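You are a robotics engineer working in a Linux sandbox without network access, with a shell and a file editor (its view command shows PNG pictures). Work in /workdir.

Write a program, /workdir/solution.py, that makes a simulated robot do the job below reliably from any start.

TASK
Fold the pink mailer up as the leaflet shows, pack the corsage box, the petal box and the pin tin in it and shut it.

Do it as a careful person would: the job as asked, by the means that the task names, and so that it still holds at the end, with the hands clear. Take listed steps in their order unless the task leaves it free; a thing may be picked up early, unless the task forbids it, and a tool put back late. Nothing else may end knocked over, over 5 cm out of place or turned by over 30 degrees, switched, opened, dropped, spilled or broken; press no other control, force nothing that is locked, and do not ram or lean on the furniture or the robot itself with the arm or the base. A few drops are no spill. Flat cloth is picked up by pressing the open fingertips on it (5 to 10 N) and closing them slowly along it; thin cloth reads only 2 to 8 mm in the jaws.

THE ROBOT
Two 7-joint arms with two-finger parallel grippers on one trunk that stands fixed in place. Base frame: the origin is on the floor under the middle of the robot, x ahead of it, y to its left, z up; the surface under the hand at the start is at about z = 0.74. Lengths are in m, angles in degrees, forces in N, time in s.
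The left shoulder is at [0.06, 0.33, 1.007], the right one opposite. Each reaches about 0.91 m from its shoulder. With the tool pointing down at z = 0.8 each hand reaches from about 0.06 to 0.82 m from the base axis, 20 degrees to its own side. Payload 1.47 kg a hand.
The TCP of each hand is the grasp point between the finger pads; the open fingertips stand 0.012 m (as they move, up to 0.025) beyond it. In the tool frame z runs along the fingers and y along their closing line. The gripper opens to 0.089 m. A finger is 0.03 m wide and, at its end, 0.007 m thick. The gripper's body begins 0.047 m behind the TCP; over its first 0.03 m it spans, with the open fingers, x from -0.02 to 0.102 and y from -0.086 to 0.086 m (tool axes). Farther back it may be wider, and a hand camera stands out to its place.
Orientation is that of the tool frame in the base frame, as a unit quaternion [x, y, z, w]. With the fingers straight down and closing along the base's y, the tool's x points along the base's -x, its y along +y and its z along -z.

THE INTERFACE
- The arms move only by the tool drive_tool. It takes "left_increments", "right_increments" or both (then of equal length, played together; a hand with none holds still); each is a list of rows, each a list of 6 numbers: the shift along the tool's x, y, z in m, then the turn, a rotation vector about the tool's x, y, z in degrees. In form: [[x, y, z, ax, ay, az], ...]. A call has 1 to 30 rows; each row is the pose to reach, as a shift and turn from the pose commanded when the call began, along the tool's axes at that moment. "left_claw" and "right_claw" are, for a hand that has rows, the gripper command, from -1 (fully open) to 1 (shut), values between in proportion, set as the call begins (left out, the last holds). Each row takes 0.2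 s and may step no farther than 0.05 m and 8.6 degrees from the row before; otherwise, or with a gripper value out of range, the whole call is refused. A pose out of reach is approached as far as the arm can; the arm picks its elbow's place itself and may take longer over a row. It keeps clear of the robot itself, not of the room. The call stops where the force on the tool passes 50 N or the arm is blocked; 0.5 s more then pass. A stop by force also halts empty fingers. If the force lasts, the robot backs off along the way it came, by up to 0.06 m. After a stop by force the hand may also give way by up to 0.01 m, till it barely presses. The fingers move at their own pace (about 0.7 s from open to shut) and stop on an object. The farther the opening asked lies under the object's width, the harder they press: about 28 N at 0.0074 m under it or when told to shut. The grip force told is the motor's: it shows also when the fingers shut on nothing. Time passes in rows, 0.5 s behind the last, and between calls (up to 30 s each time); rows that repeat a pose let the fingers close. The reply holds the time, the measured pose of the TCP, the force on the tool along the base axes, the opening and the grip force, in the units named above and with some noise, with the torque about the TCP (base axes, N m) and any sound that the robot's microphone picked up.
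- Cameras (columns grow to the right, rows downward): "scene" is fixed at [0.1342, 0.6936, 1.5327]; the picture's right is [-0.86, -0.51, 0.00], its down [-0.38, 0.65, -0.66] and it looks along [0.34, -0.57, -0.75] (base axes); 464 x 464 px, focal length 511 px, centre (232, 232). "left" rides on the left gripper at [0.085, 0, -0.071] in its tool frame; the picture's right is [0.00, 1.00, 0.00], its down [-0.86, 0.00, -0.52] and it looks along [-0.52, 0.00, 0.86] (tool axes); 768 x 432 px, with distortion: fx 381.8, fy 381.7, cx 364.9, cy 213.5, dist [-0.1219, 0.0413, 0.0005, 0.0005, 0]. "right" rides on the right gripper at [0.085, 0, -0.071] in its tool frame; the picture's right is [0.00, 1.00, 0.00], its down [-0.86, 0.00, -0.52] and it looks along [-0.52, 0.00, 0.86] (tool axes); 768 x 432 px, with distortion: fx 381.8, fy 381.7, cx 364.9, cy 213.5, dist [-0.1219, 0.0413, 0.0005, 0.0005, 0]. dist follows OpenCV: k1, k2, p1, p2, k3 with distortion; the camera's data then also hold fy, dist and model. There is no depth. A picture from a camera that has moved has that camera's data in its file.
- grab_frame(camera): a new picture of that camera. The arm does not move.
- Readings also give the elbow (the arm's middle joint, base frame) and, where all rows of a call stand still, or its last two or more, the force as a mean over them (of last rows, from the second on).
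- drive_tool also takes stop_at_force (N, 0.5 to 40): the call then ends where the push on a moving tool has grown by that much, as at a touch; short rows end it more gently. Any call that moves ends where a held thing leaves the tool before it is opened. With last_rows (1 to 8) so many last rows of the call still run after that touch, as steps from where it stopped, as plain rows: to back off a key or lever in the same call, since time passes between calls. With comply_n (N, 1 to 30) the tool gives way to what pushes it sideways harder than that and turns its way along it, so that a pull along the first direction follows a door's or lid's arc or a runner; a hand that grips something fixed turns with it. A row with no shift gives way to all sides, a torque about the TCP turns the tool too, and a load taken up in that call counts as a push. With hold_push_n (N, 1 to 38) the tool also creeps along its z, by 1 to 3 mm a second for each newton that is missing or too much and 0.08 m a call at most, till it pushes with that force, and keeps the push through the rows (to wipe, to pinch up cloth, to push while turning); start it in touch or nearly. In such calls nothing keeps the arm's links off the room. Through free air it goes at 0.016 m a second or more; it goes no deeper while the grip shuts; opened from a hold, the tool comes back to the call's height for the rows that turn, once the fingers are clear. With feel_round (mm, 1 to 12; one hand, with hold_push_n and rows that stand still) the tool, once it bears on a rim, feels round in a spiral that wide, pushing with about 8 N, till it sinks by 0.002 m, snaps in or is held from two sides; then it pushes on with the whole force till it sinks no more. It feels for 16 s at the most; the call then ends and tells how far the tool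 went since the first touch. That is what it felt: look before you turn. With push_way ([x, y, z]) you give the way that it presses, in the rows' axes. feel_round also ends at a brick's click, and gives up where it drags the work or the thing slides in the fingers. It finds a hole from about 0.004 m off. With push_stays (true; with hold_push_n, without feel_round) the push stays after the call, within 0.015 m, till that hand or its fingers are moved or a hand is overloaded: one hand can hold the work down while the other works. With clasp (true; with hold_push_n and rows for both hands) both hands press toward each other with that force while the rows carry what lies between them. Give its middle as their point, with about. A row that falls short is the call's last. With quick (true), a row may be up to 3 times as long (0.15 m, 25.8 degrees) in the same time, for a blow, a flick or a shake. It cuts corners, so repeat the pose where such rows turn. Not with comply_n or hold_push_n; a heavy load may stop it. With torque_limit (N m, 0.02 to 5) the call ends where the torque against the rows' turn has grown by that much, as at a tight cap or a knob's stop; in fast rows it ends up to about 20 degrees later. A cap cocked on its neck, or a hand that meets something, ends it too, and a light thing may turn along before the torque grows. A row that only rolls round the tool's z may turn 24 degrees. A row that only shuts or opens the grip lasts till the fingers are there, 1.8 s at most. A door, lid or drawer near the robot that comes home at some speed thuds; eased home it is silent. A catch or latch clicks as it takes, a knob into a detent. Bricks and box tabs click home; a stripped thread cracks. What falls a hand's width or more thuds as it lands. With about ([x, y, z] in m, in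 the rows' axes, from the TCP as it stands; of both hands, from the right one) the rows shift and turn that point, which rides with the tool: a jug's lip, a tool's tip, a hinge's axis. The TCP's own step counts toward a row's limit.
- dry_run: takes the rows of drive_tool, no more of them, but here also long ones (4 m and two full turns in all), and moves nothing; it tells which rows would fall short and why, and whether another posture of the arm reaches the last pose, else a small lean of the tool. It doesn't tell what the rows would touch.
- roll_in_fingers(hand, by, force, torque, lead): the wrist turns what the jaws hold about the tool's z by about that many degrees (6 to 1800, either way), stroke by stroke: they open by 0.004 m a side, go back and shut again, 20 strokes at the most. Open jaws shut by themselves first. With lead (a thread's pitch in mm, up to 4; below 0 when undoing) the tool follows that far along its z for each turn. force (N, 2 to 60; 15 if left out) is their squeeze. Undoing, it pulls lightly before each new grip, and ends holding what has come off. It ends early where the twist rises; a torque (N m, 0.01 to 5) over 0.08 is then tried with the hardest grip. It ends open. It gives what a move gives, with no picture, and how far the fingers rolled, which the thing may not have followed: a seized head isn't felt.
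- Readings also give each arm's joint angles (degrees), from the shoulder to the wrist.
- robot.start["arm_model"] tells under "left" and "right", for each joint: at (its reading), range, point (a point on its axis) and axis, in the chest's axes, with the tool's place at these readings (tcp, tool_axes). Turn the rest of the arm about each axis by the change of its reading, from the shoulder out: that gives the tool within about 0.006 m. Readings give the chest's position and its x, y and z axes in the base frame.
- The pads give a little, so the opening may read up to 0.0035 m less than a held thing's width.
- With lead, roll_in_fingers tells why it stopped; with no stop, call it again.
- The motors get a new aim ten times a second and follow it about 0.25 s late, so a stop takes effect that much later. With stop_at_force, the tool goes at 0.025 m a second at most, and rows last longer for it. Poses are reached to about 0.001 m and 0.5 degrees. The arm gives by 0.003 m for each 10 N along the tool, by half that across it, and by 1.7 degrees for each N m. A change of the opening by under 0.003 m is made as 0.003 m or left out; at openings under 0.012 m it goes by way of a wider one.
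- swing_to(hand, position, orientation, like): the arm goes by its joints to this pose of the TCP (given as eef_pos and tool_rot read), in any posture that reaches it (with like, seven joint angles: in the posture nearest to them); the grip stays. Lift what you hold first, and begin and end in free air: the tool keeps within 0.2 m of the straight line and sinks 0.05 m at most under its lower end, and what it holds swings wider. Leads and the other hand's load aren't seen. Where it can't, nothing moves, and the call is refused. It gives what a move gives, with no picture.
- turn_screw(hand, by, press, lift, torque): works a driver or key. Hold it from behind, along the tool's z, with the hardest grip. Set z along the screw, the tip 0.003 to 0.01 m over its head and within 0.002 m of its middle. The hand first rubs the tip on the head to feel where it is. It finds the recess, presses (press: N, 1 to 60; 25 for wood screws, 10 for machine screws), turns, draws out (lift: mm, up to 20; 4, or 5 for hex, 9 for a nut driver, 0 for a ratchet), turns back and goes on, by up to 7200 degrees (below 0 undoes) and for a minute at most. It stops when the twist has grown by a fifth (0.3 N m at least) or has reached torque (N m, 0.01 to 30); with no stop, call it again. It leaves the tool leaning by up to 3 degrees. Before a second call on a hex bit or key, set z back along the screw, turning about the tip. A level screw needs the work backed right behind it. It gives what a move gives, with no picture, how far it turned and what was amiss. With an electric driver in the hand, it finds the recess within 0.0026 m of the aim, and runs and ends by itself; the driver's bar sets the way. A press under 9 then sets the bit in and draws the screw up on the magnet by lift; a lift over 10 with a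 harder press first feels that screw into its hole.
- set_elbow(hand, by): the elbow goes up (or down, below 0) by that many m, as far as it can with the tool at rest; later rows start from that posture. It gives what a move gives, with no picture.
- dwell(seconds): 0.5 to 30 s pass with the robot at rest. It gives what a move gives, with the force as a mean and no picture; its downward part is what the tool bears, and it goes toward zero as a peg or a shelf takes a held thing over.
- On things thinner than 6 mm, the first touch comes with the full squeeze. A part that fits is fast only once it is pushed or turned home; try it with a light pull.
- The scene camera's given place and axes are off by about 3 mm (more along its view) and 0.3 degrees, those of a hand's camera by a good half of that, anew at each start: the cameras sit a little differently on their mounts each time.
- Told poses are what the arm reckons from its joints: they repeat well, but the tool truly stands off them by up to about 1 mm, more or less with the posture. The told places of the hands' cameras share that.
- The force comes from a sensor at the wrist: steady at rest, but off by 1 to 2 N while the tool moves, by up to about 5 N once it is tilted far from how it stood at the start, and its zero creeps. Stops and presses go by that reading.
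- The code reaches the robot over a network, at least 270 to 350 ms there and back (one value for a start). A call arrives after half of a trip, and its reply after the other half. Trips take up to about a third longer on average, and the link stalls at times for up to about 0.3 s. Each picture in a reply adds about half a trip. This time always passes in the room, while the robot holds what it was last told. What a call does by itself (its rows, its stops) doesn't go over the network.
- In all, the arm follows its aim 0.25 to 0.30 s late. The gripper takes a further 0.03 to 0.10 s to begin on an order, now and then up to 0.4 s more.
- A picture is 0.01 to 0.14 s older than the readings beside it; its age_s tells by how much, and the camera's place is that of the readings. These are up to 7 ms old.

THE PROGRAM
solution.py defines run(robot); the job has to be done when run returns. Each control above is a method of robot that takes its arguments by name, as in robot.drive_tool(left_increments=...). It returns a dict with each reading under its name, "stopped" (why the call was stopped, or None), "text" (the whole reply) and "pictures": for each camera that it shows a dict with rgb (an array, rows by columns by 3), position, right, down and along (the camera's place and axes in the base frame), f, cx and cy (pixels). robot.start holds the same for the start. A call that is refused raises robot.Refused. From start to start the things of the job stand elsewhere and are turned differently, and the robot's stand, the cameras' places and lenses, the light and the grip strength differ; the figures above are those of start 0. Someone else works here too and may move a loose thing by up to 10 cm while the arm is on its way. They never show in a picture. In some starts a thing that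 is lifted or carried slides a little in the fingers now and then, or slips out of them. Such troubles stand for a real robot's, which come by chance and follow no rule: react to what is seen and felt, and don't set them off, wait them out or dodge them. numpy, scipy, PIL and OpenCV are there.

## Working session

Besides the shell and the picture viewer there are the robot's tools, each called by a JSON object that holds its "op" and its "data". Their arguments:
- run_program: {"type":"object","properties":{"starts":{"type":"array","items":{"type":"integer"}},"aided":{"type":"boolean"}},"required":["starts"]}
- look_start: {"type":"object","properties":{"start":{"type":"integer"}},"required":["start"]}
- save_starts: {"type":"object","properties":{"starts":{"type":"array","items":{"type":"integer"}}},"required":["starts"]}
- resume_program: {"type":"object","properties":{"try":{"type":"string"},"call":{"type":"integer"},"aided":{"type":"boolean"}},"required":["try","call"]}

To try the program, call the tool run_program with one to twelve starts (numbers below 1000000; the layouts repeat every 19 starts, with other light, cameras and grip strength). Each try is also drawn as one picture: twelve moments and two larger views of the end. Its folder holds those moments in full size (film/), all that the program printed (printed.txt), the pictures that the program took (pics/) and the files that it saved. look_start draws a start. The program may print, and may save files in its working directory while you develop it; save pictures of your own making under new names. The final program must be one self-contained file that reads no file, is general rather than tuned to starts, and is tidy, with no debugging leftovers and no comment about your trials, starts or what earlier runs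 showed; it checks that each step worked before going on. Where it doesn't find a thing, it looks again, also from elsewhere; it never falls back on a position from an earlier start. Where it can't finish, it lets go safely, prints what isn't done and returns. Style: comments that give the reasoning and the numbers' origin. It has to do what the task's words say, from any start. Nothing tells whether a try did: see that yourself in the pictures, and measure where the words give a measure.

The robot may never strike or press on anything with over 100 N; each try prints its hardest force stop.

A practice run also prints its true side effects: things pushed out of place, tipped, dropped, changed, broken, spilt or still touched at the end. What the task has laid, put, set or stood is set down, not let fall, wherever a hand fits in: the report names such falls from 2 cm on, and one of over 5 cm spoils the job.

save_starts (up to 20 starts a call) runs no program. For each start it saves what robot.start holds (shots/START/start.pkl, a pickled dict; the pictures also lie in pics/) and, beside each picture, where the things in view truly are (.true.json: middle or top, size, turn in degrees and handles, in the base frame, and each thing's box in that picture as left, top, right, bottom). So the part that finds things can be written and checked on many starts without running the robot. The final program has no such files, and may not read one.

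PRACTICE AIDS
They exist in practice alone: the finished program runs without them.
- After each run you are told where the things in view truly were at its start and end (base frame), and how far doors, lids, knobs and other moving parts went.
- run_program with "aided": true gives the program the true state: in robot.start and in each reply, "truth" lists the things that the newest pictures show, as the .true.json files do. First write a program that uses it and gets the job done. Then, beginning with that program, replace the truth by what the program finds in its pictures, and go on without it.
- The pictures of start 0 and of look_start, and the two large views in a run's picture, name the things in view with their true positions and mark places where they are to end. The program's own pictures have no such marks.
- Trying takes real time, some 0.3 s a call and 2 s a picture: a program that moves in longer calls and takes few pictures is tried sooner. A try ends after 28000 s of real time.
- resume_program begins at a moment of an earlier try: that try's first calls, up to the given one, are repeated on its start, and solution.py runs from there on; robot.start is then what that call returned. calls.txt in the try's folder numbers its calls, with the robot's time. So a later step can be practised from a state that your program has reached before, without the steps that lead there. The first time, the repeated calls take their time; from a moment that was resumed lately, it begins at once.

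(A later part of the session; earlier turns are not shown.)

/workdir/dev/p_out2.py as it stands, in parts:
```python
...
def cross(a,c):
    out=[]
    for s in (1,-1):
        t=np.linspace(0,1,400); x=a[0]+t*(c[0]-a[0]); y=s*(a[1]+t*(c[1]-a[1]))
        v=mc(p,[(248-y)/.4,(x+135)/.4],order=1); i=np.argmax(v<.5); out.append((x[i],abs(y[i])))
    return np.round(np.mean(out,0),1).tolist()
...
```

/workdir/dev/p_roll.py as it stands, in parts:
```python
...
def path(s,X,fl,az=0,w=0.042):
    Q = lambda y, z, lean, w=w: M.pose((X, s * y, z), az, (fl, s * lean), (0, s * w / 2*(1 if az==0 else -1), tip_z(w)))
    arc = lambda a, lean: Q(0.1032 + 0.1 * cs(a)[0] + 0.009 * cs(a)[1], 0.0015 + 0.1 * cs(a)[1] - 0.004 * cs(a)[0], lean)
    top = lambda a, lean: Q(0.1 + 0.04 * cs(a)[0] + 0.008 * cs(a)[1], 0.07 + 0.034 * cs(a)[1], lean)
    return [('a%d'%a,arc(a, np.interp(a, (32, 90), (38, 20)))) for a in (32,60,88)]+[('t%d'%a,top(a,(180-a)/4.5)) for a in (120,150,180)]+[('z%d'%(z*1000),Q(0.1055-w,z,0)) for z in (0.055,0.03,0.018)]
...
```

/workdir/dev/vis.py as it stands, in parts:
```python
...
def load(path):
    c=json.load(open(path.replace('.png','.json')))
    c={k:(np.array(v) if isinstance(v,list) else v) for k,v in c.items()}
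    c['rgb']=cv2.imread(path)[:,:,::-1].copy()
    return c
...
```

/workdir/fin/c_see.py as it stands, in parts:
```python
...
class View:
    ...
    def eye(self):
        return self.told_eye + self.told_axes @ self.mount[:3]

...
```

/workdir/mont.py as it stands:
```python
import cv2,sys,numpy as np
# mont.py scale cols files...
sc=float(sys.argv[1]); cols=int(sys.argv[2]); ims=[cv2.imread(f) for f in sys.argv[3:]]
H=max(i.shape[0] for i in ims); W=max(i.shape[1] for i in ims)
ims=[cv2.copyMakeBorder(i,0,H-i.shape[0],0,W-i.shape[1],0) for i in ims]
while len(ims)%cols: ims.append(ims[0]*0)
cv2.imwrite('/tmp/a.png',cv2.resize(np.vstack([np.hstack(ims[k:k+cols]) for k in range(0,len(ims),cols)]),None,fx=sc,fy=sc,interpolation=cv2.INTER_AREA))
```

{"op": "run_program", "data": {"starts": [0,4], "aided": true}}

```text
start 0: the program ran to its end; ended at 161 s after 78 calls; force stops 1, the hardest at 50 N; side effects: pressed on left wall with the arm or base; picture: runs/042_start0/film.png
truly, at the start (base frame, m): pink mailer middle [0.419, 0.2, 0.741], turned -79.0 degrees; corsage box middle [0.517, -0.177, 0.756], turned -90.0 degrees; pink mailer inside top [0.423, 0.201, 0.743], turned -79.0 degrees; petal box middle [0.432, -0.177, 0.755], turned -90.0 degrees; pin tin middle [0.347, -0.177, 0.754], turned -90.0 degrees; order board middle [0.432, -0.177, 0.743], turned -90.0 degrees; pink mailer front wall middle [0.328, 0.183, 0.741], turned to 0.0 degrees (shut 90.0, open 0.0); pink mailer back wall middle [0.511, 0.217, 0.741], turned to -0.0 degrees (shut 90.0, open 0.0); pink mailer left outer wall middle [0.394, 0.333, 0.741], turned to 0.0 degrees (shut 90.0, open 0.0); pink mailer left front ear middle [0.306, 0.309,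 0.741], turned to -0.0 degrees (shut 90.0, open 0.0); pink mailer right outer wall middle [0.444, 0.067, 0.741], turned to 0.0 degrees (shut 90.0, open 0.0); pink mailer left back ear middle [0.486, 0.342, 0.741], turned to 0.0 degrees (shut 90.0, open 0.0); pink mailer left wall top middle [0.388, 0.367, 0.741], turned to 0.0 degrees (shut 90.0, open 0.0); pink mailer right front ear middle [0.352, 0.058, 0.741], turned to -0.0 degrees (shut 90.0, open 0.0); pink mailer right back ear middle [0.533, 0.092, 0.741], turned to 0.0 degrees (shut 90.0, open 0.0); pink mailer right wall top middle [0.45, 0.033, 0.741], turned to 0.0 degrees (shut 90.0, open 0.0)
truly, at the end (base frame, m): pink mailer middle [0.405, 0.193, 0.741], turned -88.0 degrees; pink mailer inside top [0.409, 0.194, 0.743], turned -88.0 degrees; petal box middle [0.432, -0.177, 0.755], turned -90.0 degrees; pink mailer left front ear middle [0.323, 0.312, 0.772], turned to -38.8 degrees (shut 90.0, open 0.0); pink mailer left wall top middle [0.399, 0.363, 0.742], turned to -0.0 degrees (shut 90.0, open 0.0); pink mailer left inner wall middle [0.398, 0.398, 0.742], turned to -0.0 degrees (shut 90.0, open 0.0); pink mailer left outer wall middle [0.4, 0.328, 0.742], turned to 0.4 degrees (shut 90.0, open 0.0); pink mailer left back ear middle [0.492, 0.324, 0.742], turned to 0.3 degrees (shut 90.0, open 0.0); pink mailer front wall middle [0.345, 0.191, 0.773], turned to 92.2 degrees (shut 90.0, open 0.0); pink mailer left lid wing middle [0.586, 0.315, 0.742], turned to 0.2 degrees (shut 90.0, open 0.0); pink mailer back wall middle [0.498, 0.197, 0.742], turned to 0.0 degrees (shut 90.0, open 0.0); pink mailer right front ear middle [0.331, 0.07, 0.772], turned to -38.8 degrees (shut 90.0, open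 0.0); pink mailer lid middle [0.589, 0.2, 0.742], turned to -0.1 degrees (shut 90.0, open 0.0); pink mailer right inner wall middle [0.412, -0.011, 0.742], turned to -0.0 degrees (shut 90.0, open 0.0); pink mailer right wall top middle [0.411, 0.024, 0.742], turned to -0.0 degrees (shut 90.0, open 0.0); pink mailer right outer wall middle [0.409, 0.059, 0.742], turned to 0.1 degrees (shut 90.0, open 0.0)
truly, parts that move: pink mailer front wall turns from 90 (shut) to 0 (open) degrees: 0 at the start, 0 to 160.5 on the way, 92.2 at the end; pink mailer back wall turns from 90 (shut) to 0 (open) degrees: -0 at the start, -0 to 0.4 on the way, 0 at the end; pink mailer left outer wall turns from 90 (shut) to 0 (open) degrees: 0 at the start, 0 to 0.5 on the way, 0.4 at the end; pink mailer left front ear turns from 90 (shut) to 0 (open) degrees: -0 at the start, -75.8 to -0 on the way, -38.8 at the end; pink mailer right outer wall turns from 90 (shut) to 0 (open) degrees: 0 at the start, 0 to 0.7 on the way, 0.1 at the end; pink mailer left back ear turns from 90 (shut) to 0 (open) degrees: 0 at the start, 0 to 0.3 on the way, 0.3 at the end; pink mailer left wall top turns from 90 (shut) to 0 (open) degrees: 0 at the start, 0 to 0 on the way, -0 at the end; pink mailer right front ear turns from 90 (shut) to 0 (open) degrees: -0 at the start, -75.8 to -0 on the way, -38.8 at the end
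75 n=487 err -1.4 -3.0 0.0
== calibrate #30 t=57
fit #33 q=0.71 n=264 err -1.7 0.9 -0.2
  mounts [ 1.1  1.4  1.9  0.   0.1 -0.2] [ 0.5 -1.3 -1.9  0.   0.1 -0. ] edge [0.2091 0.2   ] 0.3 err [np.float64(-0.0013), np.float64(-0.0004), np.float64(0.008)]
== lift_front #41 t=72
fit #54 q=0.85 n=421 err -0.1 -1.0 0.8 front 45/48
== crease_front(np.float64(0.0215),) #54 t=107
  #64 crease_front: the right forearm leant on something, up to 103 N
  #64 crease_front: hardest press of base, trunk or arm so far: 99 N
  #64 crease_front: stopped in row 9 (right hand): the arm was blocked (forearm on something outside); the commanded pose is now the measured one
creasing the front wall: stopped in row 9 (right hand): the arm was blocked (forearm on something outside); the commanded pose is now the measured one; looking again
  #65 clear: the right forearm leant on something, up to 41 N
  #65 clear: hardest press of base, trunk or arm so far: 99 N
  #66 clear: the right forearm leant on something, up to 46 N
  #66 clear: hardest press of base, trunk or arm so far: 99 N
  #67 clear: the right forearm leant on something, up to 59 N
  #67 clear: hardest press of base, trunk or arm so far: 99 N
  #67 clear: stopped in row 2 (right hand): the arm was blocked (forearm on something outside); the commanded pose is now the measured one
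  #68 clear: the right forearm leant on something, up to 12 N
  #68 clear: hardest press of base, trunk or arm so far: 99 N
  #69 clear: hardest press of base, trunk or arm so far: 99 N
  #73 relocate: the right forearm leant on something, up to 81 N
  #73 relocate: hardest press of base, trunk or arm so far: 99 N
  #73 relocate: stopped in row 3 (right hand): the arm was blocked (forearm on something outside); the commanded pose is now the measured one
Stopped: stopped in row 3 (right hand): the arm was blocked (forearm on something outside); the commanded pose is now the measured one. Not done: folding the mailer, packing, shutting the mailer.
  #74 clear: hardest press of base, trunk or arm so far: 99 N
  #75 clear: hardest press of base, trunk or arm so far: 99 N
  #76 clear: the right forearm leant on something, up to 58 N
  #76 clear: hardest press of base, trunk or arm so far: 99 N
  #76 clear: stopped in row 4 (right hand): the arm was blocked (forearm on something outside); the commanded pose is now the measured one
  #77 clear: hardest press of base, trunk or arm so far: 99 N
  #78 clear: hardest press of base, trunk or arm so far: 99 N

start 4: the program ran to its end; ended at 25 s after 15 calls; force stops 0; side effects: none; picture: runs/042_start4/film.png
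truly, at the start (base frame, m): pink mailer middle [0.585, 0.284, 0.741], turned -40.0 degrees; corsage box middle [0.614, -0.275, 0.756], turned -147.0 degrees; pink mailer inside top [0.588, 0.287, 0.743], turned -40.0 degrees; petal box middle [0.567, -0.204, 0.755], turned -147.0 degrees; pin tin middle [0.52, -0.133, 0.754], turned -147.0 degrees; pink mailer front wall middle [0.526, 0.213, 0.741], turned to 0.0 degrees (shut 90.0, open 0.0); pink mailer left front ear middle [0.429, 0.295, 0.741], turned to -0.0 degrees (shut 90.0, open 0.0); pink mailer right front ear middle [0.624, 0.132, 0.741], turned to -0.0 degrees (shut 90.0, open 0.0); pink mailer left outer wall middle [0.482, 0.37, 0.741], turned to 0.0 degrees (shut 90.0, open 0.0); order board middle [0.567, -0.204, 0.743], turned -147.0 degrees; pink mailer left wall top middle [0.455, 0.393, 0.741], turned to 0.0 degrees (shut 90.0, open 0.0); pink mailer right outer wall middle [0.689, 0.197, 0.741], turned to 0.0 degrees (shut 90.0, open 0.0); pink mailer back wall middle [0.645, 0.355, 0.741], turned to -0.0 degrees (shut 90.0, open 0.0); pink mailer left inner wall middle [0.429, 0.415, 0.741], turned to 0.0 degrees (shut 90.0, open 0.0); pink mailer right wall top middle [0.715, 0.175, 0.741], turned to 0.0 degrees (shut 90.0, open 0.0); pink mailer left back ear middle [0.546, 0.436, 0.741], turned to 0.0 degrees (shut 90.0, open 0.0)
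truly, at the end (base frame, m): pink mailer middle [0.585, 0.284, 0.741], turned -40.0 degrees; corsage box middle [0.614, -0.275, 0.756], turned -147.0 degrees; pink mailer inside top [0.588, 0.287, 0.743], turned -40.0 degrees; petal box middle [0.567, -0.204, 0.755], turned -147.0 degrees; pin tin middle [0.52, -0.133, 0.754], turned -147.0 degrees; pink mailer right front ear middle [0.624, 0.132, 0.741], turned to -0.0 degrees (shut 90.0, open 0.0); pink mailer front wall middle [0.526, 0.213, 0.741], turned to 0.0 degrees (shut 90.0, open 0.0); pink mailer right outer wall middle [0.689, 0.197, 0.741], turned to 0.0 degrees (shut 90.0, open 0.0); pink mailer right wall top middle [0.715, 0.175, 0.741], turned to 0.0 degrees (shut 90.0, open 0.0); pink mailer right inner wall middle [0.742, 0.153, 0.741], turned to 0.0 degrees (shut 90.0, open 0.0); pink mailer left back ear middle [0.546, 0.436, 0.741], turned to 0.0 degrees (shut 90.0, open 0.0); pink mailer back wall middle [0.645, 0.355, 0.741], turned to -0.0 degrees (shut 90.0, open 0.0); pink mailer left lid wing middle [0.616, 0.5, 0.741], turned to 0.0 degrees (shut 90.0, open 0.0); pink mailer lid middle [0.704, 0.425, 0.741], turned to 0.0 degrees (shut 90.0, open 0.0); pink mailer left outer wall middle [0.482, 0.37, 0.741], turned to 0.0 degrees (shut 90.0, open 0.0); pink mailer left wall top middle [0.455, 0.393, 0.741], turned to 0.0 degrees (shut 90.0, open 0.0)
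truly, parts that move: pink mailer front wall turns from 90 (shut) to 0 (open) degrees: 0 at the start, 0 to 0 on the way, 0 at the end; pink mailer left front ear turns from 90 (shut) to 0 (open) degrees: -0 at the start, -0 to -0 on the way, -0 at the end; pink mailer right front ear turns from 90 (shut) to 0 (open) degrees: -0 at the start, -0 to -0 on the way, -0 at the end; pink mailer left outer wall turns from 90 (shut) to 0 (open) degrees: 0 at the start, 0 to 0 on the way, 0 at the end; pink mailer left wall top turns from 90 (shut) to 0 (open) degrees: 0 at the start, 0 to 0 on the way, 0 at the end; pink mailer right outer wall turns from 90 (shut) to 0 (open) degrees: 0 at the start, 0 to 0 on the way, 0 at the end; pink mailer back wall turns from 90 (shut) to 0 (open) degrees: -0 at the start, -0 to -0 on the way, -0 at the end; pink mailer left inner wall turns from 90 (shut) to 0 (open) degrees: 0 at the start, 0 to 0 on the way, 0 at the end
== survey #0 t=0
  #6 over_blank: right hand out of reach, approached as far as the arm can: row 11 (row 11: the arm is stretched; short by 0.008 m and 0.0 degrees)
  #7 over_blank: right hand out of reach, approached as far as the arm can: row 1 (row 1: the arm is stretched; short by 0.022 m and 0.0 degrees)
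Stopped: out of reach, approached as far as the arm can: row 1 (row 1: the arm is stretched; short by 0.022 m and 0.0 degrees). Not done: finding the things, folding the mailer, packing, shutting the mailer.
  #10 clear: right hand out of reach, approached as far as the arm can: row 1 (row 1: the arm is stretched; short by 0.006 m and 0.0 degrees)
  #11 clear: right hand out of reach, approached as far as the arm can: row 1 (row 1: the arm is stretched; short by 0.007 m and 0.0 degrees)
  #12 clear: right hand out of reach, approached as far as the arm can: row 1 (row 1: the arm is stretched; short by 0.006 m and 0.0 degrees)
  #13 clear: right hand out of reach, approached as far as the arm can: row 1 (row 1: the arm is stretched; short by 0.005 m and 0.0 degrees)
  #14 clear: right hand out of reach, approached as far as the arm can: row 1 (row 1: the arm is stretched; short by 0.012 m and 0.0 degrees)
```

```bash
cd /workdir && head -30 runs/042_start0/printed.txt | cut -c1-200; grep -v '>>' runs/042_start0/trace.txt | sed -e 's/|.*| q/ q/' | awk 'NR%2==0' | head -40; grep -c . runs/042_start0/calls.txt; grep -m3 elbow runs/042_start0/*.txt | head
```

```text
== survey #0 t=0
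fit #8 q=0.80 n=301 err -1.5 0.8 -0.5
== calibrate #8 t=14
fit #11 q=0.82 n=293 err -1.5 0.5 -0.4
fit #18 q=0.70 n=258 err -1.1 0.3 -0.2
  #20 slide_blank: stopped in row 7 (left hand): the force on the tool passed its limit at 50 N (the readings are from after the stop); the commanded pose is now the mea
calibrating the cameras: stopped in row 7 (left hand): the force on the tool passed its limit at 50 N (the readings are from after the stop); the commanded pose is now the measured one; looking again
fit #30 q=0.75 n=487 err -1.4 -3.0 0.0
== calibrate #30 t=57
fit #33 q=0.71 n=264 err -1.7 0.9 -0.2
  mounts [ 1.1  1.4  1.9  0.   0.1 -0.2] [ 0.5 -1.3 -1.9  0.   0.1 -0. ] edge [0.2091 0.2   ] 0.3 err [np.float64(-0.0013), np.float64(-0.0004), np.float64(0.008)]
== lift_front #41 t=72
fit #54 q=0.85 n=421 err -0.1 -1.0 0.8 front 45/48
== crease_front(np.float64(0.0215),) #54 t=107
  #64 crease_front: the right forearm leant on something, up to 103 N
  #64 crease_front: hardest press of base, trunk or arm so far: 99 N
  #64 crease_front: stopped in row 9 (right hand): the arm was blocked (forearm on something outside); the commanded pose is now the measured one
creasing the front wall: stopped in row 9 (right hand): the arm was blocked (forearm on something outside); the commanded pose is now the measured one; looking again
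  #65 clear: the right forearm leant on something, up to 41 N
  #65 clear: hardest press of base, trunk or arm so far: 99 N
  #66 clear: the right forearm leant on something, up to 46 N
  #66 clear: hardest press of base, trunk or arm so far: 99 N
  #67 clear: the right forearm leant on something, up to 59 N
  #67 clear: hardest press of base, trunk or arm so far: 99 N
  #67 clear: stopped in row 2 (right hand): the arm was blocked (forearm on something outside); the commanded pose is now the measured one
  #68 clear: the right forearm leant on something, up to 12 N
  #68 clear: hardest press of base, trunk or arm so far: 99 N
  #69 clear: hardest press of base, trunk or arm so far: 99 N
  #73 relocate: the right forearm leant on something, up to 81 N
  #73 relocate: hardest press of base, trunk or arm so far: 99 N
#2 t=8 swing:697  q [3, -17, -1, 127, 0, 70, 2] [18, -21, -3, 130, -1, 70, 15]
#9 t=16 over_blank:862  q [3, -8, -1, 126, 0, 61, 2] [34, 25, 13, 86, -6, 70, 48]
#13 t=27 slide_blank:911  q [5, -7, 2, 166, 1, 21, 6] [46, 26, 13, 120, -10, 35, 66]
#15 t=30 slide_blank:913  q [5, -22, 2, 165, 1, 36, 6] [45, 19, 15, 119, -7, 43, 64]
#19 t=38 slide_blank:910  q [5, -9, 2, 166, 1, 23, 6] [44, 28, 13, 115, -9, 38, 62]
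#21 t=42 clear:825  q [5, -6, 2, 164, 1, 22, 6] [44, 28, 12, 116, -10, 37, 63]
#23 t=47 clear:830  q [5, -35, 2, 146, 1, 69, 6] [44, 28, 12, 116, -10, 37, 63]
#28 t=57 relocate:778  q [37, -40, -78, 132, 9, 88, -118] [52, -33, -21, 158, 64, 38, -106]
#36 t=68 calibrate:929  q [21, -20, -40, 148, -4, 50, -102] [27, 5, 13, 129, 11, 41, -60]
#42 t=79 lift_front:967  q [31, -2, -6, 158, 25, 32, -42] [-37, -35, 117, 139, -48, 7, 42]
#44 t=86 lift_front:970  q [32, -8, -3, 165, 28, 28, -41] [-39, -40, 119, 138, -47, 4, 44]
#46 t=92 lift_front:973  q [32, -7, -3, 165, 28, 29, -41] [-43, -37, 125, 132, -74, 21, 64]
#48 t=96 lift_front:976  q [28, -29, -77, 136, 14, 88, -132] [-43, -37, 126, 132, -73, 22, 64]
#50 t=102 lift_front:981  q [29, -28, -77, 136, 14, 88, -132] [-93, -22, 153, 124, 39, 28, -61]
#52 t=107 park:784  q [29, -28, -77, 136, 14, 88, -132] [-105, 18, 129, 146, 63, 42, -117]
#56 t=115 crease_front:1006  q [45, 27, -40, 124, 45, 64, -113] [-79, -28, 149, 125, -60, 19, 39]
#58 t=123 crease_front:1009  q [45, 28, -40, 124, 45, 63, -113] [-108, -29, 166, 118, -20, 16, -12]
#60 t=125 crease_front:1009  q [45, 28, -40, 124, 45, 63, -113] [-106, -30, 164, 118, -17, 15, -15]
#62 t=128 crease_front:1009  q [45, 28, -40, 124, 45, 63, -113] [-106, -31, 164, 118, -17, 14, -15]
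#64 t=135 crease_front:1013  q [40, -4, -54, 135, 30, 70, -117] [-72, 58, 97, 152, -45, 18, -34]
#66 t=138 clear:825  q [40, -4, -54, 135, 31, 70, -117] [-72, 58, 97, 152, -45, 18, -34]
#68 t=143 clear:830  q [40, -4, -54, 135, 31, 70, -117] [-75, 63, 114, 145, -37, 34, -30]
#73 t=150 relocate:778  q [36, -10, -56, 125, 26, 83, -114] [-72, 62, 112, 144, -37, 32, -31]
#75 t=153 clear:825  q [36, -10, -56, 125, 26, 83, -114] [-72, 62, 112, 144, -37, 32, -30]
#77 t=159 clear:830  q [36, -10, -56, 125, 26, 83, -114] [-70, 62, 124, 133, -30, 46, -28]
78
```

View /workdir/runs/042_start0/film.png

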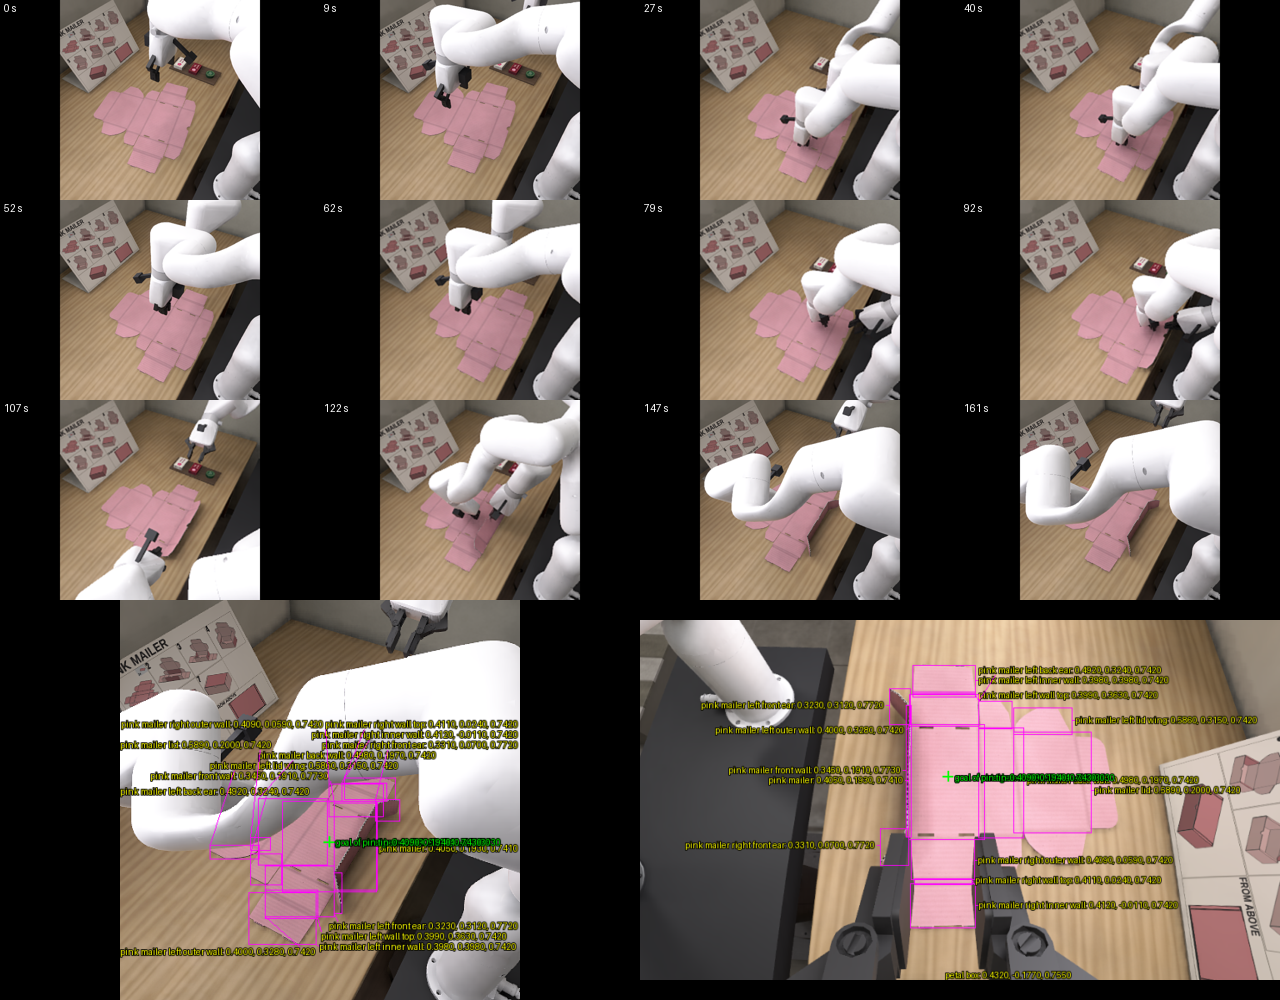

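```bash
cd /workdir && sed -n '/^#1[2-9] /p;/^#2[01] /p' runs/042_start0/trace.txt | cut -c1-200; python - <<'E'
import pickle,numpy as np
np.set_printoptions(precision=3,suppress=True,linewidth=150)
s=pickle.load(open('shots/0/start.pkl','rb'))
m=s['arm_model']['right']; print(type(m), m.keys() if hasattr(m,'keys') else '')
print(m)
E
python mont.py 0.45 7 $(for i in $(seq 0 18); do ls shots/$i/pics/*scene.png; done)
```

```text
#12 t=20 slide_blank:910 | l [36, 91, 32] F[0, 0, 0] w0.0 | r [27, -97, 33] F[0, 0, 0] w0.0 |  | q [4, 6, 1, 148, 0, 26, 5] [38, 39, 11, 96, -9, 46, 53]
#13 t=27 slide_blank:911 | l [9, 92, 27] F[3, 2, 8] w0.0 | r [-34, -92, 27] F[4, -1, 8] w0.0 |  | q [5, -7, 2, 166, 1, 21, 6] [46, 26, 13, 120, -10, 35, 66]
#14 t=28 slide_blank:911 | l [8, 93, 27] F[2, 2, 8] w0.0 | r [-37, -91, 27] F[3, -1, 8] w0.0 |  | q [5, -8, 2, 167, 1, 21, 7] [46, 25, 14, 120, -10, 35, 66]
#15 t=30 slide_blank:913 | l [7, 95, 83] F[0, 0, 0] w0.0 | r [-36, -90, 83] F[0, 0, 0] w0.0 |  | q [5, -22, 2, 165, 1, 36, 6] [45, 19, 15, 119, -7, 43, 64]
#16 t=33 over_blank:862 | l [79, 113, 220] F[0, 0, 0] w0.0 | r [58, -126, 219] F[0, 0, 0] w0.0 |  | q [3, -23, -1, 140, 0, 62, 2] [38, 14, 13, 101, -3, 65, 52]
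#19 t=38 slide_blank:910 | l [10, 95, 33] F[0, 0, 0] w0.0 | r [8, -94, 34] F[0, 0, 0] w0.0 |  | q [5, -9, 2, 166, 1, 23, 6] [44, 28, 13, 115, -9, 38, 62]
#20 t=40 slide_blank:911 | l [16, 94, 27] F[0, 0, 1] w0.0 | r [0, -94, 27] F[-1, 0, 1] w0.0 |  | q [5, -6, 2, 164, 1, 22, 6] [44, 28, 13, 116, -10, 37, 63]
#21 t=42 clear:825 | l [16, 93, 28] F[0, 0, 2] w12.0 | r [2, -95, 27] F[0, 0, 0] w0.0 |  | q [5, -6, 2, 164, 1, 22, 6] [44, 28, 12, 116, -10, 37, 63]
<class 'dict'> dict_keys(['at', 'range', 'point', 'axis', 'slides', 'tcp', 'tool_axes'])
{'at': [-51.97, 41.02, 85.17, 95.78, -41.27, 82.46, -141.81], 'range': [[-175.0, 175.0], [-116.0, 118.0], [-175.0, 175.0], [-3.0, 181.0], [-175.0, 175.0], [-95.0, 178.0], [-175.0, 175.0]], 'point': [[0.06, -0.33, 0.0], [0.06, -0.33, 0.0], [0.1785, -0.4815, 0.2211], [0.2217, -0.4519, 0.2182], [0.5262, -0.2774, 0.2311], [0.5262, -0.2774, 0.2311], [0.5859, -0.2303, 0.1341]], 'axis': [[0.0, 0.0, 1.0], [0.7877, 0.6161, 0.0], [0.4043, -0.5169, 0.7545], [-0.3969, 0.6441, 0.6539], [0.7791, 0.613, -0.131], [-0.6184, 0.7859, 0.0001], [0.0001, 0.0002, -1.0]], 'slides': [False, False, False, False, False, False, False], 'tcp': [0.5859, -0.2303, -0.0157], 'tool_axes': [[-1.0, 0.0, -0.0001], [0.0, 1.0, 0.0002], [0.0001, 0.0002, -1.0]]}
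```

View /tmp/a.png

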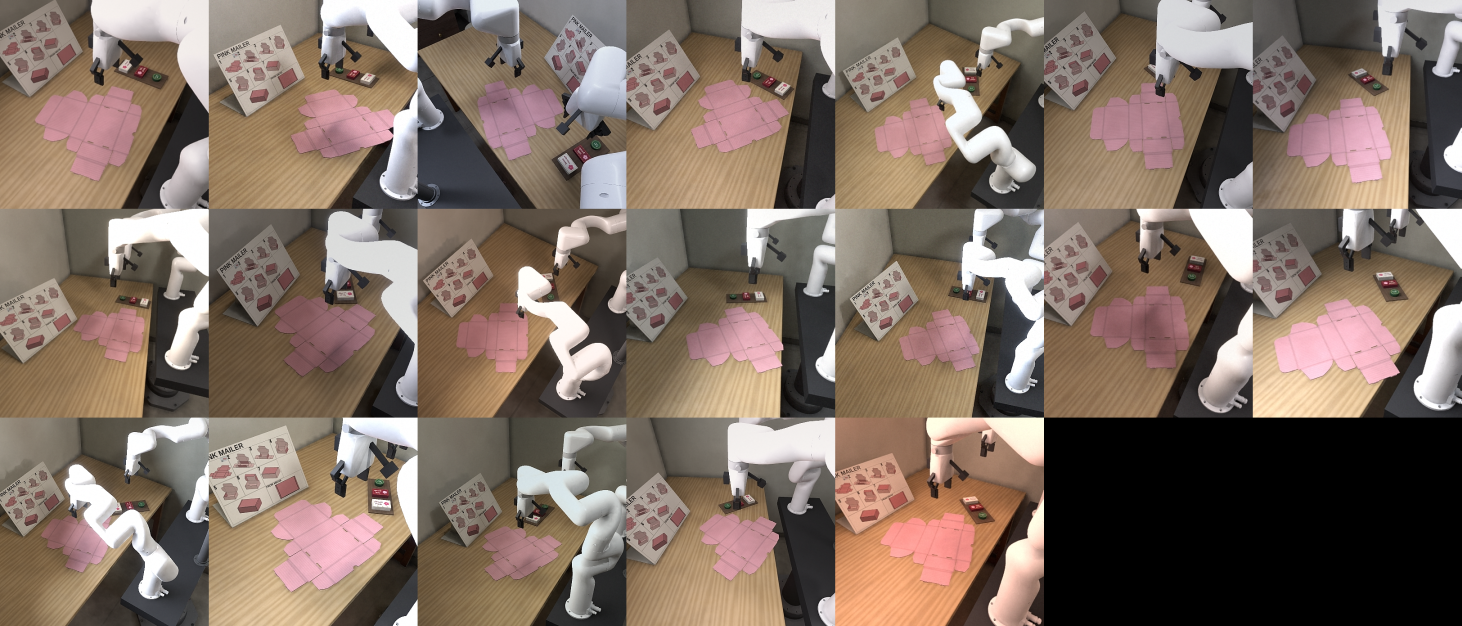

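```bash
cd /workdir && grep -A3 '^#13 \|^#20 ' runs/042_start0/trace.txt | grep '>>' | cut -c1-400; sed -n '19,21p' runs/042_start0/calls.txt | cut -c1-600; cat > dev/arm.py <<'E'
import pickle,numpy as np,cv2
from scipy.spatial.transform import Rotation as Rot
S=pickle.load(open('/workdir/shots/0/start.pkl','rb'))
CH=np.array([0,0,1.007])
def fk(h,q):
    m=S['arm_model'][h]; R=np.eye(3); t=np.zeros(3); P=[];A=[]
    for a,p,ax,qq in zip(m['at'],m['point'],m['axis'],q):
        p=np.array(p);ax=np.array(ax); P.append(R@p+t+CH); A.append(R@ax)
        Q=cv2.Rodrigues(ax/np.linalg.norm(ax)*np.radians(qq-a))[0]; t=t+R@(p-Q@p); R=R@Q
    return np.array(P),np.array(A),R@np.array(m['tcp'])+t+CH,R@np.array(m['tool_axes']).T
if __name__=='__main__':
    np.set_printoptions(precision=3,suppress=True,linewidth=150)
    for h,q in (('right',[-72,58,97,152,-45,18,-34]),('right',[-105,18,129,146,63,42,-117]),('right',[-92,-13,139,111,42,55,0]),('right',[0]*7),('left',[0]*7),('left',[5,-7,2,166,1,21,6])):
        P,A,t,R=fk(h,q); print(h,q,'\n',P[[2,3,4,6]].round(3).tolist(),t)
    print(fk('right',[0]*7)[1],fk('left',[0]*7)[1]); print(S['arm_model']['left']['range'])
E
python dev/arm.py; python - <<'E'
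import json,glob
for k in range(19):
    import pickle; s=pickle.load(open(f'/workdir/shots/{k}/start.pkl','rb'))
    print(k,[round(x) for x in s['left_joint angles']],[round(x) for x in s['right_joint angles']],s['right_elbow'],s['chest position'])
E
```

```text
   >> stopped in row 7 (left hand): the force on the tool passed its limit at 50 N (the readings are from after the stop); the commanded pose is now the measured one
19 37.6 s drive_tool
20 40.2 s drive_tool
21 41.7 s drive_tool
right [-72, 58, 97, 152, -45, 18, -34] 
 [[0.137, -0.566, 1.162], [0.185, -0.547, 1.168], [0.327, -0.248, 1.05], [0.371, -0.133, 1.037]] [ 0.378 -0.021  0.939]
right [-105, 18, 129, 146, 63, 42, -117] 
 [[0.037, -0.417, 1.286], [0.084, -0.398, 1.296], [0.335, -0.229, 1.117], [0.4, -0.167, 1.032]] [ 0.394 -0.044  0.947]
right [-92, -13, 139, 111, 42, 55, 0] 
 [[0.062, -0.264, 1.293], [0.098, -0.227, 1.284], [0.334, 0.009, 1.176], [0.385, 0.082, 1.09]] [0.356 0.144 0.956]
right [0, 0, 0, 0, 0, 0, 0] 
 [[0.06, -0.33, 1.3], [0.112, -0.33, 1.3], [0.035, -0.33, 1.643], [-0.041, -0.33, 1.74]] [-0.041 -0.33   1.889]
left [0, 0, 0, 0, 0, 0, 0] 
 [[0.06, 0.33, 1.3], [0.113, 0.33, 1.3], [0.035, 0.33, 1.642], [-0.041, 0.33, 1.739]] [-0.041  0.33   1.889]
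left [5, -7, 2, 166, 1, 21, 6] 
 [[0.024, 0.333, 1.298], [0.076, 0.327, 1.304], [0.27, 0.304, 1.012], [0.345, 0.296, 0.915]] [0.345 0.296 0.765]
[[ 0.  0.  1.]
 [-0.  1.  0.]
 [-0.  0.  1.]
 [-0.  1. -0.]
 [-0. -0.  1.]
 [-0.  1. -0.]
 [-0.  0.  1.]] [[ 0.  0. -1.]
 [-0.  1.  0.]
 [ 0.  0. -1.]
 [-0.  1. -0.]
 [ 0. -0. -1.]
 [-0.  1. -0.]
 [ 0. -0. -1.]]
[[-175.0, 175.0], [-116.0, 118.0], [-175.0, 175.0], [-3.0, 181.0], [-175.0, 175.0], [-95.0, 178.0], [-175.0, 175.0]]
0 [38, -22, -16, 124, -6, 77, -156] [-52, 41, 85, 96, -41, 82, -142] [0.222, -0.4518, 1.2248] [-0.0, 0.0001, 1.0069]
1 [47, -20, -23, 128, -8, 71, -152] [89, -38, -63, 122, -34, 80, -141] [0.1049, -0.4938, 1.2519] [-0.0001, -0.0001, 1.0069]
2 [42, -10, -14, 117, -3, 73, -151] [81, -34, -49, 116, -25, 89, -142] [0.078, -0.471, 1.268] [0.0, -0.0, 1.0071]
3 [24, 5, 14, 98, -1, 77, -142] [58, -43, -33, 127, -22, 91, -148] [-0.006, -0.4881, 1.251] [0.0001, -0.0002, 1.007]
4 [104, -33, -75, 118, -33, 75, -139] [28, -5, 2, 117, 0, 68, -150] [0.083, -0.3159, 1.3031] [0.0001, -0.0001, 1.0073]
5 [40, -15, -14, 120, -4, 74, -153] [82, -26, -49, 122, -20, 77, -140] [0.0858, -0.433, 1.285] [0.0, 0.0001, 1.0068]
6 [60, -34, -33, 122, -18, 87, -148] [54, -10, -25, 118, -4, 71, -149] [0.0771, -0.344, 1.3039] [0.0, 0.0001, 1.007]
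7 [62, -17, -33, 116, -9, 78, -148] [83, -21, -50, 120, -17, 74, -141] [0.091, -0.4099, 1.2921] [0.0002, 0.0, 1.007]
8 [65, -38, -46, 128, -27, 82, -150] [30, 1, 4, 107, 0, 72, -146] [0.1069, -0.2981, 1.2989] [-0.0001, 0.0001, 1.007]
9 [37, -22, -15, 119, -6, 82, -156] [82, -25, -50, 123, -20, 74, -140] [0.088, -0.4258, 1.2869] [0.0, 0.0001, 1.007]
10 [38, -21, -15, 122, -6, 79, -156] [55, -10, -25, 116, -4, 73, -149] [0.0758, -0.345, 1.3039] [-0.0001, -0.0, 1.0071]
11 [36, -10, 3, 113, 1, 77, -141] [74, -44, -41, 123, -27, 92, -139] [0.046, -0.5061, 1.2471] [-0.0001, -0.0001, 1.0069]
12 [28, -2, 4, 113, 0, 69, -148] [72, -46, -40, 127, -28, 91, -139] [0.037, -0.5161, 1.2382] [-0.0001, -0.0002, 1.0071]
13 [54, -34, -30, 128, -17, 83, -150] [83, -21, -52, 124, -17, 70, -141] [0.0919, -0.408, 1.292] [-0.0002, -0.0, 1.0069]
14 [119, -30, -96, 103, -31, 76, -149] [34, -7, -5, 113, 0, 74, -150] [0.0779, -0.3231, 1.304] [0.0002, 0.0001, 1.0067]
15 [59, -35, -33, 124, -18, 87, -148] [42, -8, -13, 119, -2, 69, -150] [0.0772, -0.3309, 1.3037] [0.0002, 0.0002, 1.0069]
16 [39, -14, -14, 125, -4, 68, -153] [74, -43, -43, 128, -28, 87, -139] [0.0468, -0.5051, 1.2479] [-0.0001, 0.0, 1.0069]
17 [26, 8, 14, 96, -2, 77, -140] [-70, -23, 44, 124, 17, 74, 147] [0.067, -0.241, 1.2911] [0.0001, -0.0, 1.0069]
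18 [40, -10, -13, 122, -2, 68, -152] [65, -31, -37, 123, -18, 83, -145] [0.0421, -0.446, 1.2801] [-0.0, 0.0, 1.007]
```

```bash
cd /workdir && cat > dev/ik1.py <<'E'
import re,sys; sys.path.insert(0,'dev')
from arm import *
np.set_printoptions(precision=3,suppress=True,linewidth=170)
def jac(h,q):
    P,A,t,R=fk(h,q); return np.r_[np.cross(A,t-P).T,A.T],t,R
def track(h,q,t1,R1,W=np.ones(7),n=30):
    q=np.array(q,float); _,t0,R0=jac(h,q); rv=Rot.from_matrix(R1@R0.T).as_rotvec()
    for k in range(1,n+1):
        tt=t0+(t1-t0)*k/n; RR=Rot.from_rotvec(rv*k/n).as_matrix()@R0
        for _ in range(3):
            J,t,R=jac(h,q); e=np.r_[tt-t,Rot.from_matrix(RR@R.T).as_rotvec()]
            q+=np.degrees(W*(J.T@np.linalg.solve((J*W)@J.T+1e-6*np.eye(6),e)))
    return q
L=[(l.split()[0],l.split()[2],eval(l.split('| q ')[1].replace('] [','],['))) for l in open('runs/042_start0/trace.txt') if l[0]=='#']
for (n0,_,a),(n,f,b) in zip(L,L[1:]):
    for i,h in enumerate(('left','right')):
        if np.abs(np.array(a[i])-b[i]).max()>12 and 'swing' not in f:
            _,_,t,R=fk(h,b[i]); q=track(h,a[i],t,R)
            print(n,f[:12],h[0],b[i],np.round(q-b[i]).astype(int),fk(h,b[i])[0][3])
E
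python dev/ik1.py
```

```text
#6 over_blank:8 r [34, 26, 13, 85, -6, 70, 47] [ 1  0 -1  0  0  0  0] [ 0.198 -0.223  1.248]
#12 slide_blank: l [4, 6, 1, 148, 0, 26, 5] [0 0 0 0 0 0 0] [0.143 0.323 1.293]
#12 slide_blank: r [38, 39, 11, 96, -9, 46, 53] [0 0 1 0 0 0 0] [ 0.231 -0.184  1.202]
#13 slide_blank: l [5, -7, 2, 166, 1, 21, 6] [0 0 0 0 0 0 0] [0.076 0.327 1.304]
#13 slide_blank: r [46, 26, 13, 120, -10, 35, 66] [0 0 0 0 0 0 0] [ 0.173 -0.196  1.248]
#15 slide_blank: l [5, -22, 2, 165, 1, 36, 6] [0 0 0 0 0 0 0] [-0.001  0.333  1.298]
#16 over_blank:8 l [3, -23, -1, 140, 0, 62, 2] [0 0 0 0 0 0 0] [-0.006  0.334  1.297]
#16 over_blank:8 r [38, 14, 13, 101, -3, 65, 52] [0 0 0 0 0 0 0] [ 0.148 -0.247  1.279]
#19 slide_blank: l [5, -9, 2, 166, 1, 23, 6] [0 0 0 0 0 0 0] [0.066 0.328 1.305]
#19 slide_blank: r [44, 28, 13, 115, -9, 38, 62] [0 0 0 0 0 0 0] [ 0.183 -0.195  1.242]
#23 clear:830 l [5, -35, 2, 146, 1, 69, 6] [0 0 0 0 0 0 0] [-0.065  0.339  1.277]
#24 clear:830 r [42, 10, 16, 103, -3, 67, 58] [0 0 0 0 0 0 0] [ 0.125 -0.252  1.287]
#28 relocate:778 l [37, -40, -78, 132, 9, 88, -118] [  4 -15   0   0 -10  -1  12] [-0.053  0.479  1.238]
#28 relocate:778 r [52, -33, -21, 158, 64, 38, -106] [ 26 -12 -24   3 -26 -15  18] [ 0.002 -0.435  1.279]
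#31 over_blank:8 l [10, -22, -8, 140, -3, 62, 5] [-10   0   9   0   4   0  -3] [0.001 0.348 1.298]
#31 over_blank:8 r [42, 14, 8, 101, -2, 65, 51] [-17   1  20   0  -6   0   4] [ 0.145 -0.243  1.279]
#36 calibrate:92 l [21, -20, -40, 148, -4, 50, -102] [ 2 -1 -2  0 -1  0  1] [0.014 0.384 1.296]
#36 calibrate:92 r [27, 5, 13, 129, 11, 41, -60] [ 2  0 -2  0  0  0  0] [ 0.123 -0.285  1.294]
#39 calibrate:92 l [37, -26, -38, 146, -19, 55, -150] [-1  0  1  0  1  0  0] [0.007 0.411 1.288]
#39 calibrate:92 r [29, 16, 21, 107, -6, 58, -116] [ 0  0 -1  0  0  0  0] [ 0.163 -0.252  1.275]
#42 lift_front:9 l [31, -2, -6, 158, 25, 32, -42] [ 10   0 -11   0  -1   0   1] [0.099 0.313 1.302]
#42 lift_front:9 r [-37, -35, 117, 139, -48, 7, 42] [ 110   53 -107   -5  -38   29   21] [-0.062 -0.18   1.233]
#45 lift_front:9 r [-43, -36, 124, 133, -73, 19, 63] [ 11 -13 -11   3  24 -12 -16] [-0.054 -0.165  1.227]
#48 lift_front:9 l [28, -29, -77, 136, 14, 88, -132] [-1  2  1  0  1  0 -1] [-0.032  0.437  1.269]
#49 lift_front:9 r [-90, -17, 157, 130, 33, 23, -51] [-36   1  35   2 -22  -4  16] [ 0.08  -0.198  1.273]
#52 park:784 r [-105, 18, 129, 146, 63, 42, -117] [ 1  0 -1  0  0  0  0] [ 0.084 -0.398  1.296]
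#55 crease_front l [46, 26, -40, 124, 45, 64, -113] [  9   4 -10  -1   5   4  -3] [0.199 0.235 1.253]
#55 crease_front r [-78, -28, 149, 125, -60, 19, 39] [  -8  -16   22  -26  187  -55 -180] [ 0.05  -0.151  1.245]
#57 crease_front r [-108, -28, 166, 118, -20, 16, -12] [-7  0  7 -1 -9  1  6] [ 0.128 -0.16   1.242]
#63 crease_front r [-56, -24, 123, 128, -30, 20, 8] [-13   5  14  -1 -14   4  10] [ 0.015 -0.185  1.263]
#64 crease_front l [40, -4, -54, 135, 30, 70, -117] [0 0 0 0 0 0 0] [0.095 0.356 1.301]
#64 crease_front r [-72, 58, 97, 152, -45, 18, -34] [ 1  3 -1 -1 -6  2  4] [ 0.185 -0.547  1.168]
#68 clear:830 r [-75, 63, 114, 145, -37, 34, -30] [0 0 0 0 0 0 0] [ 0.171 -0.56   1.159]
```

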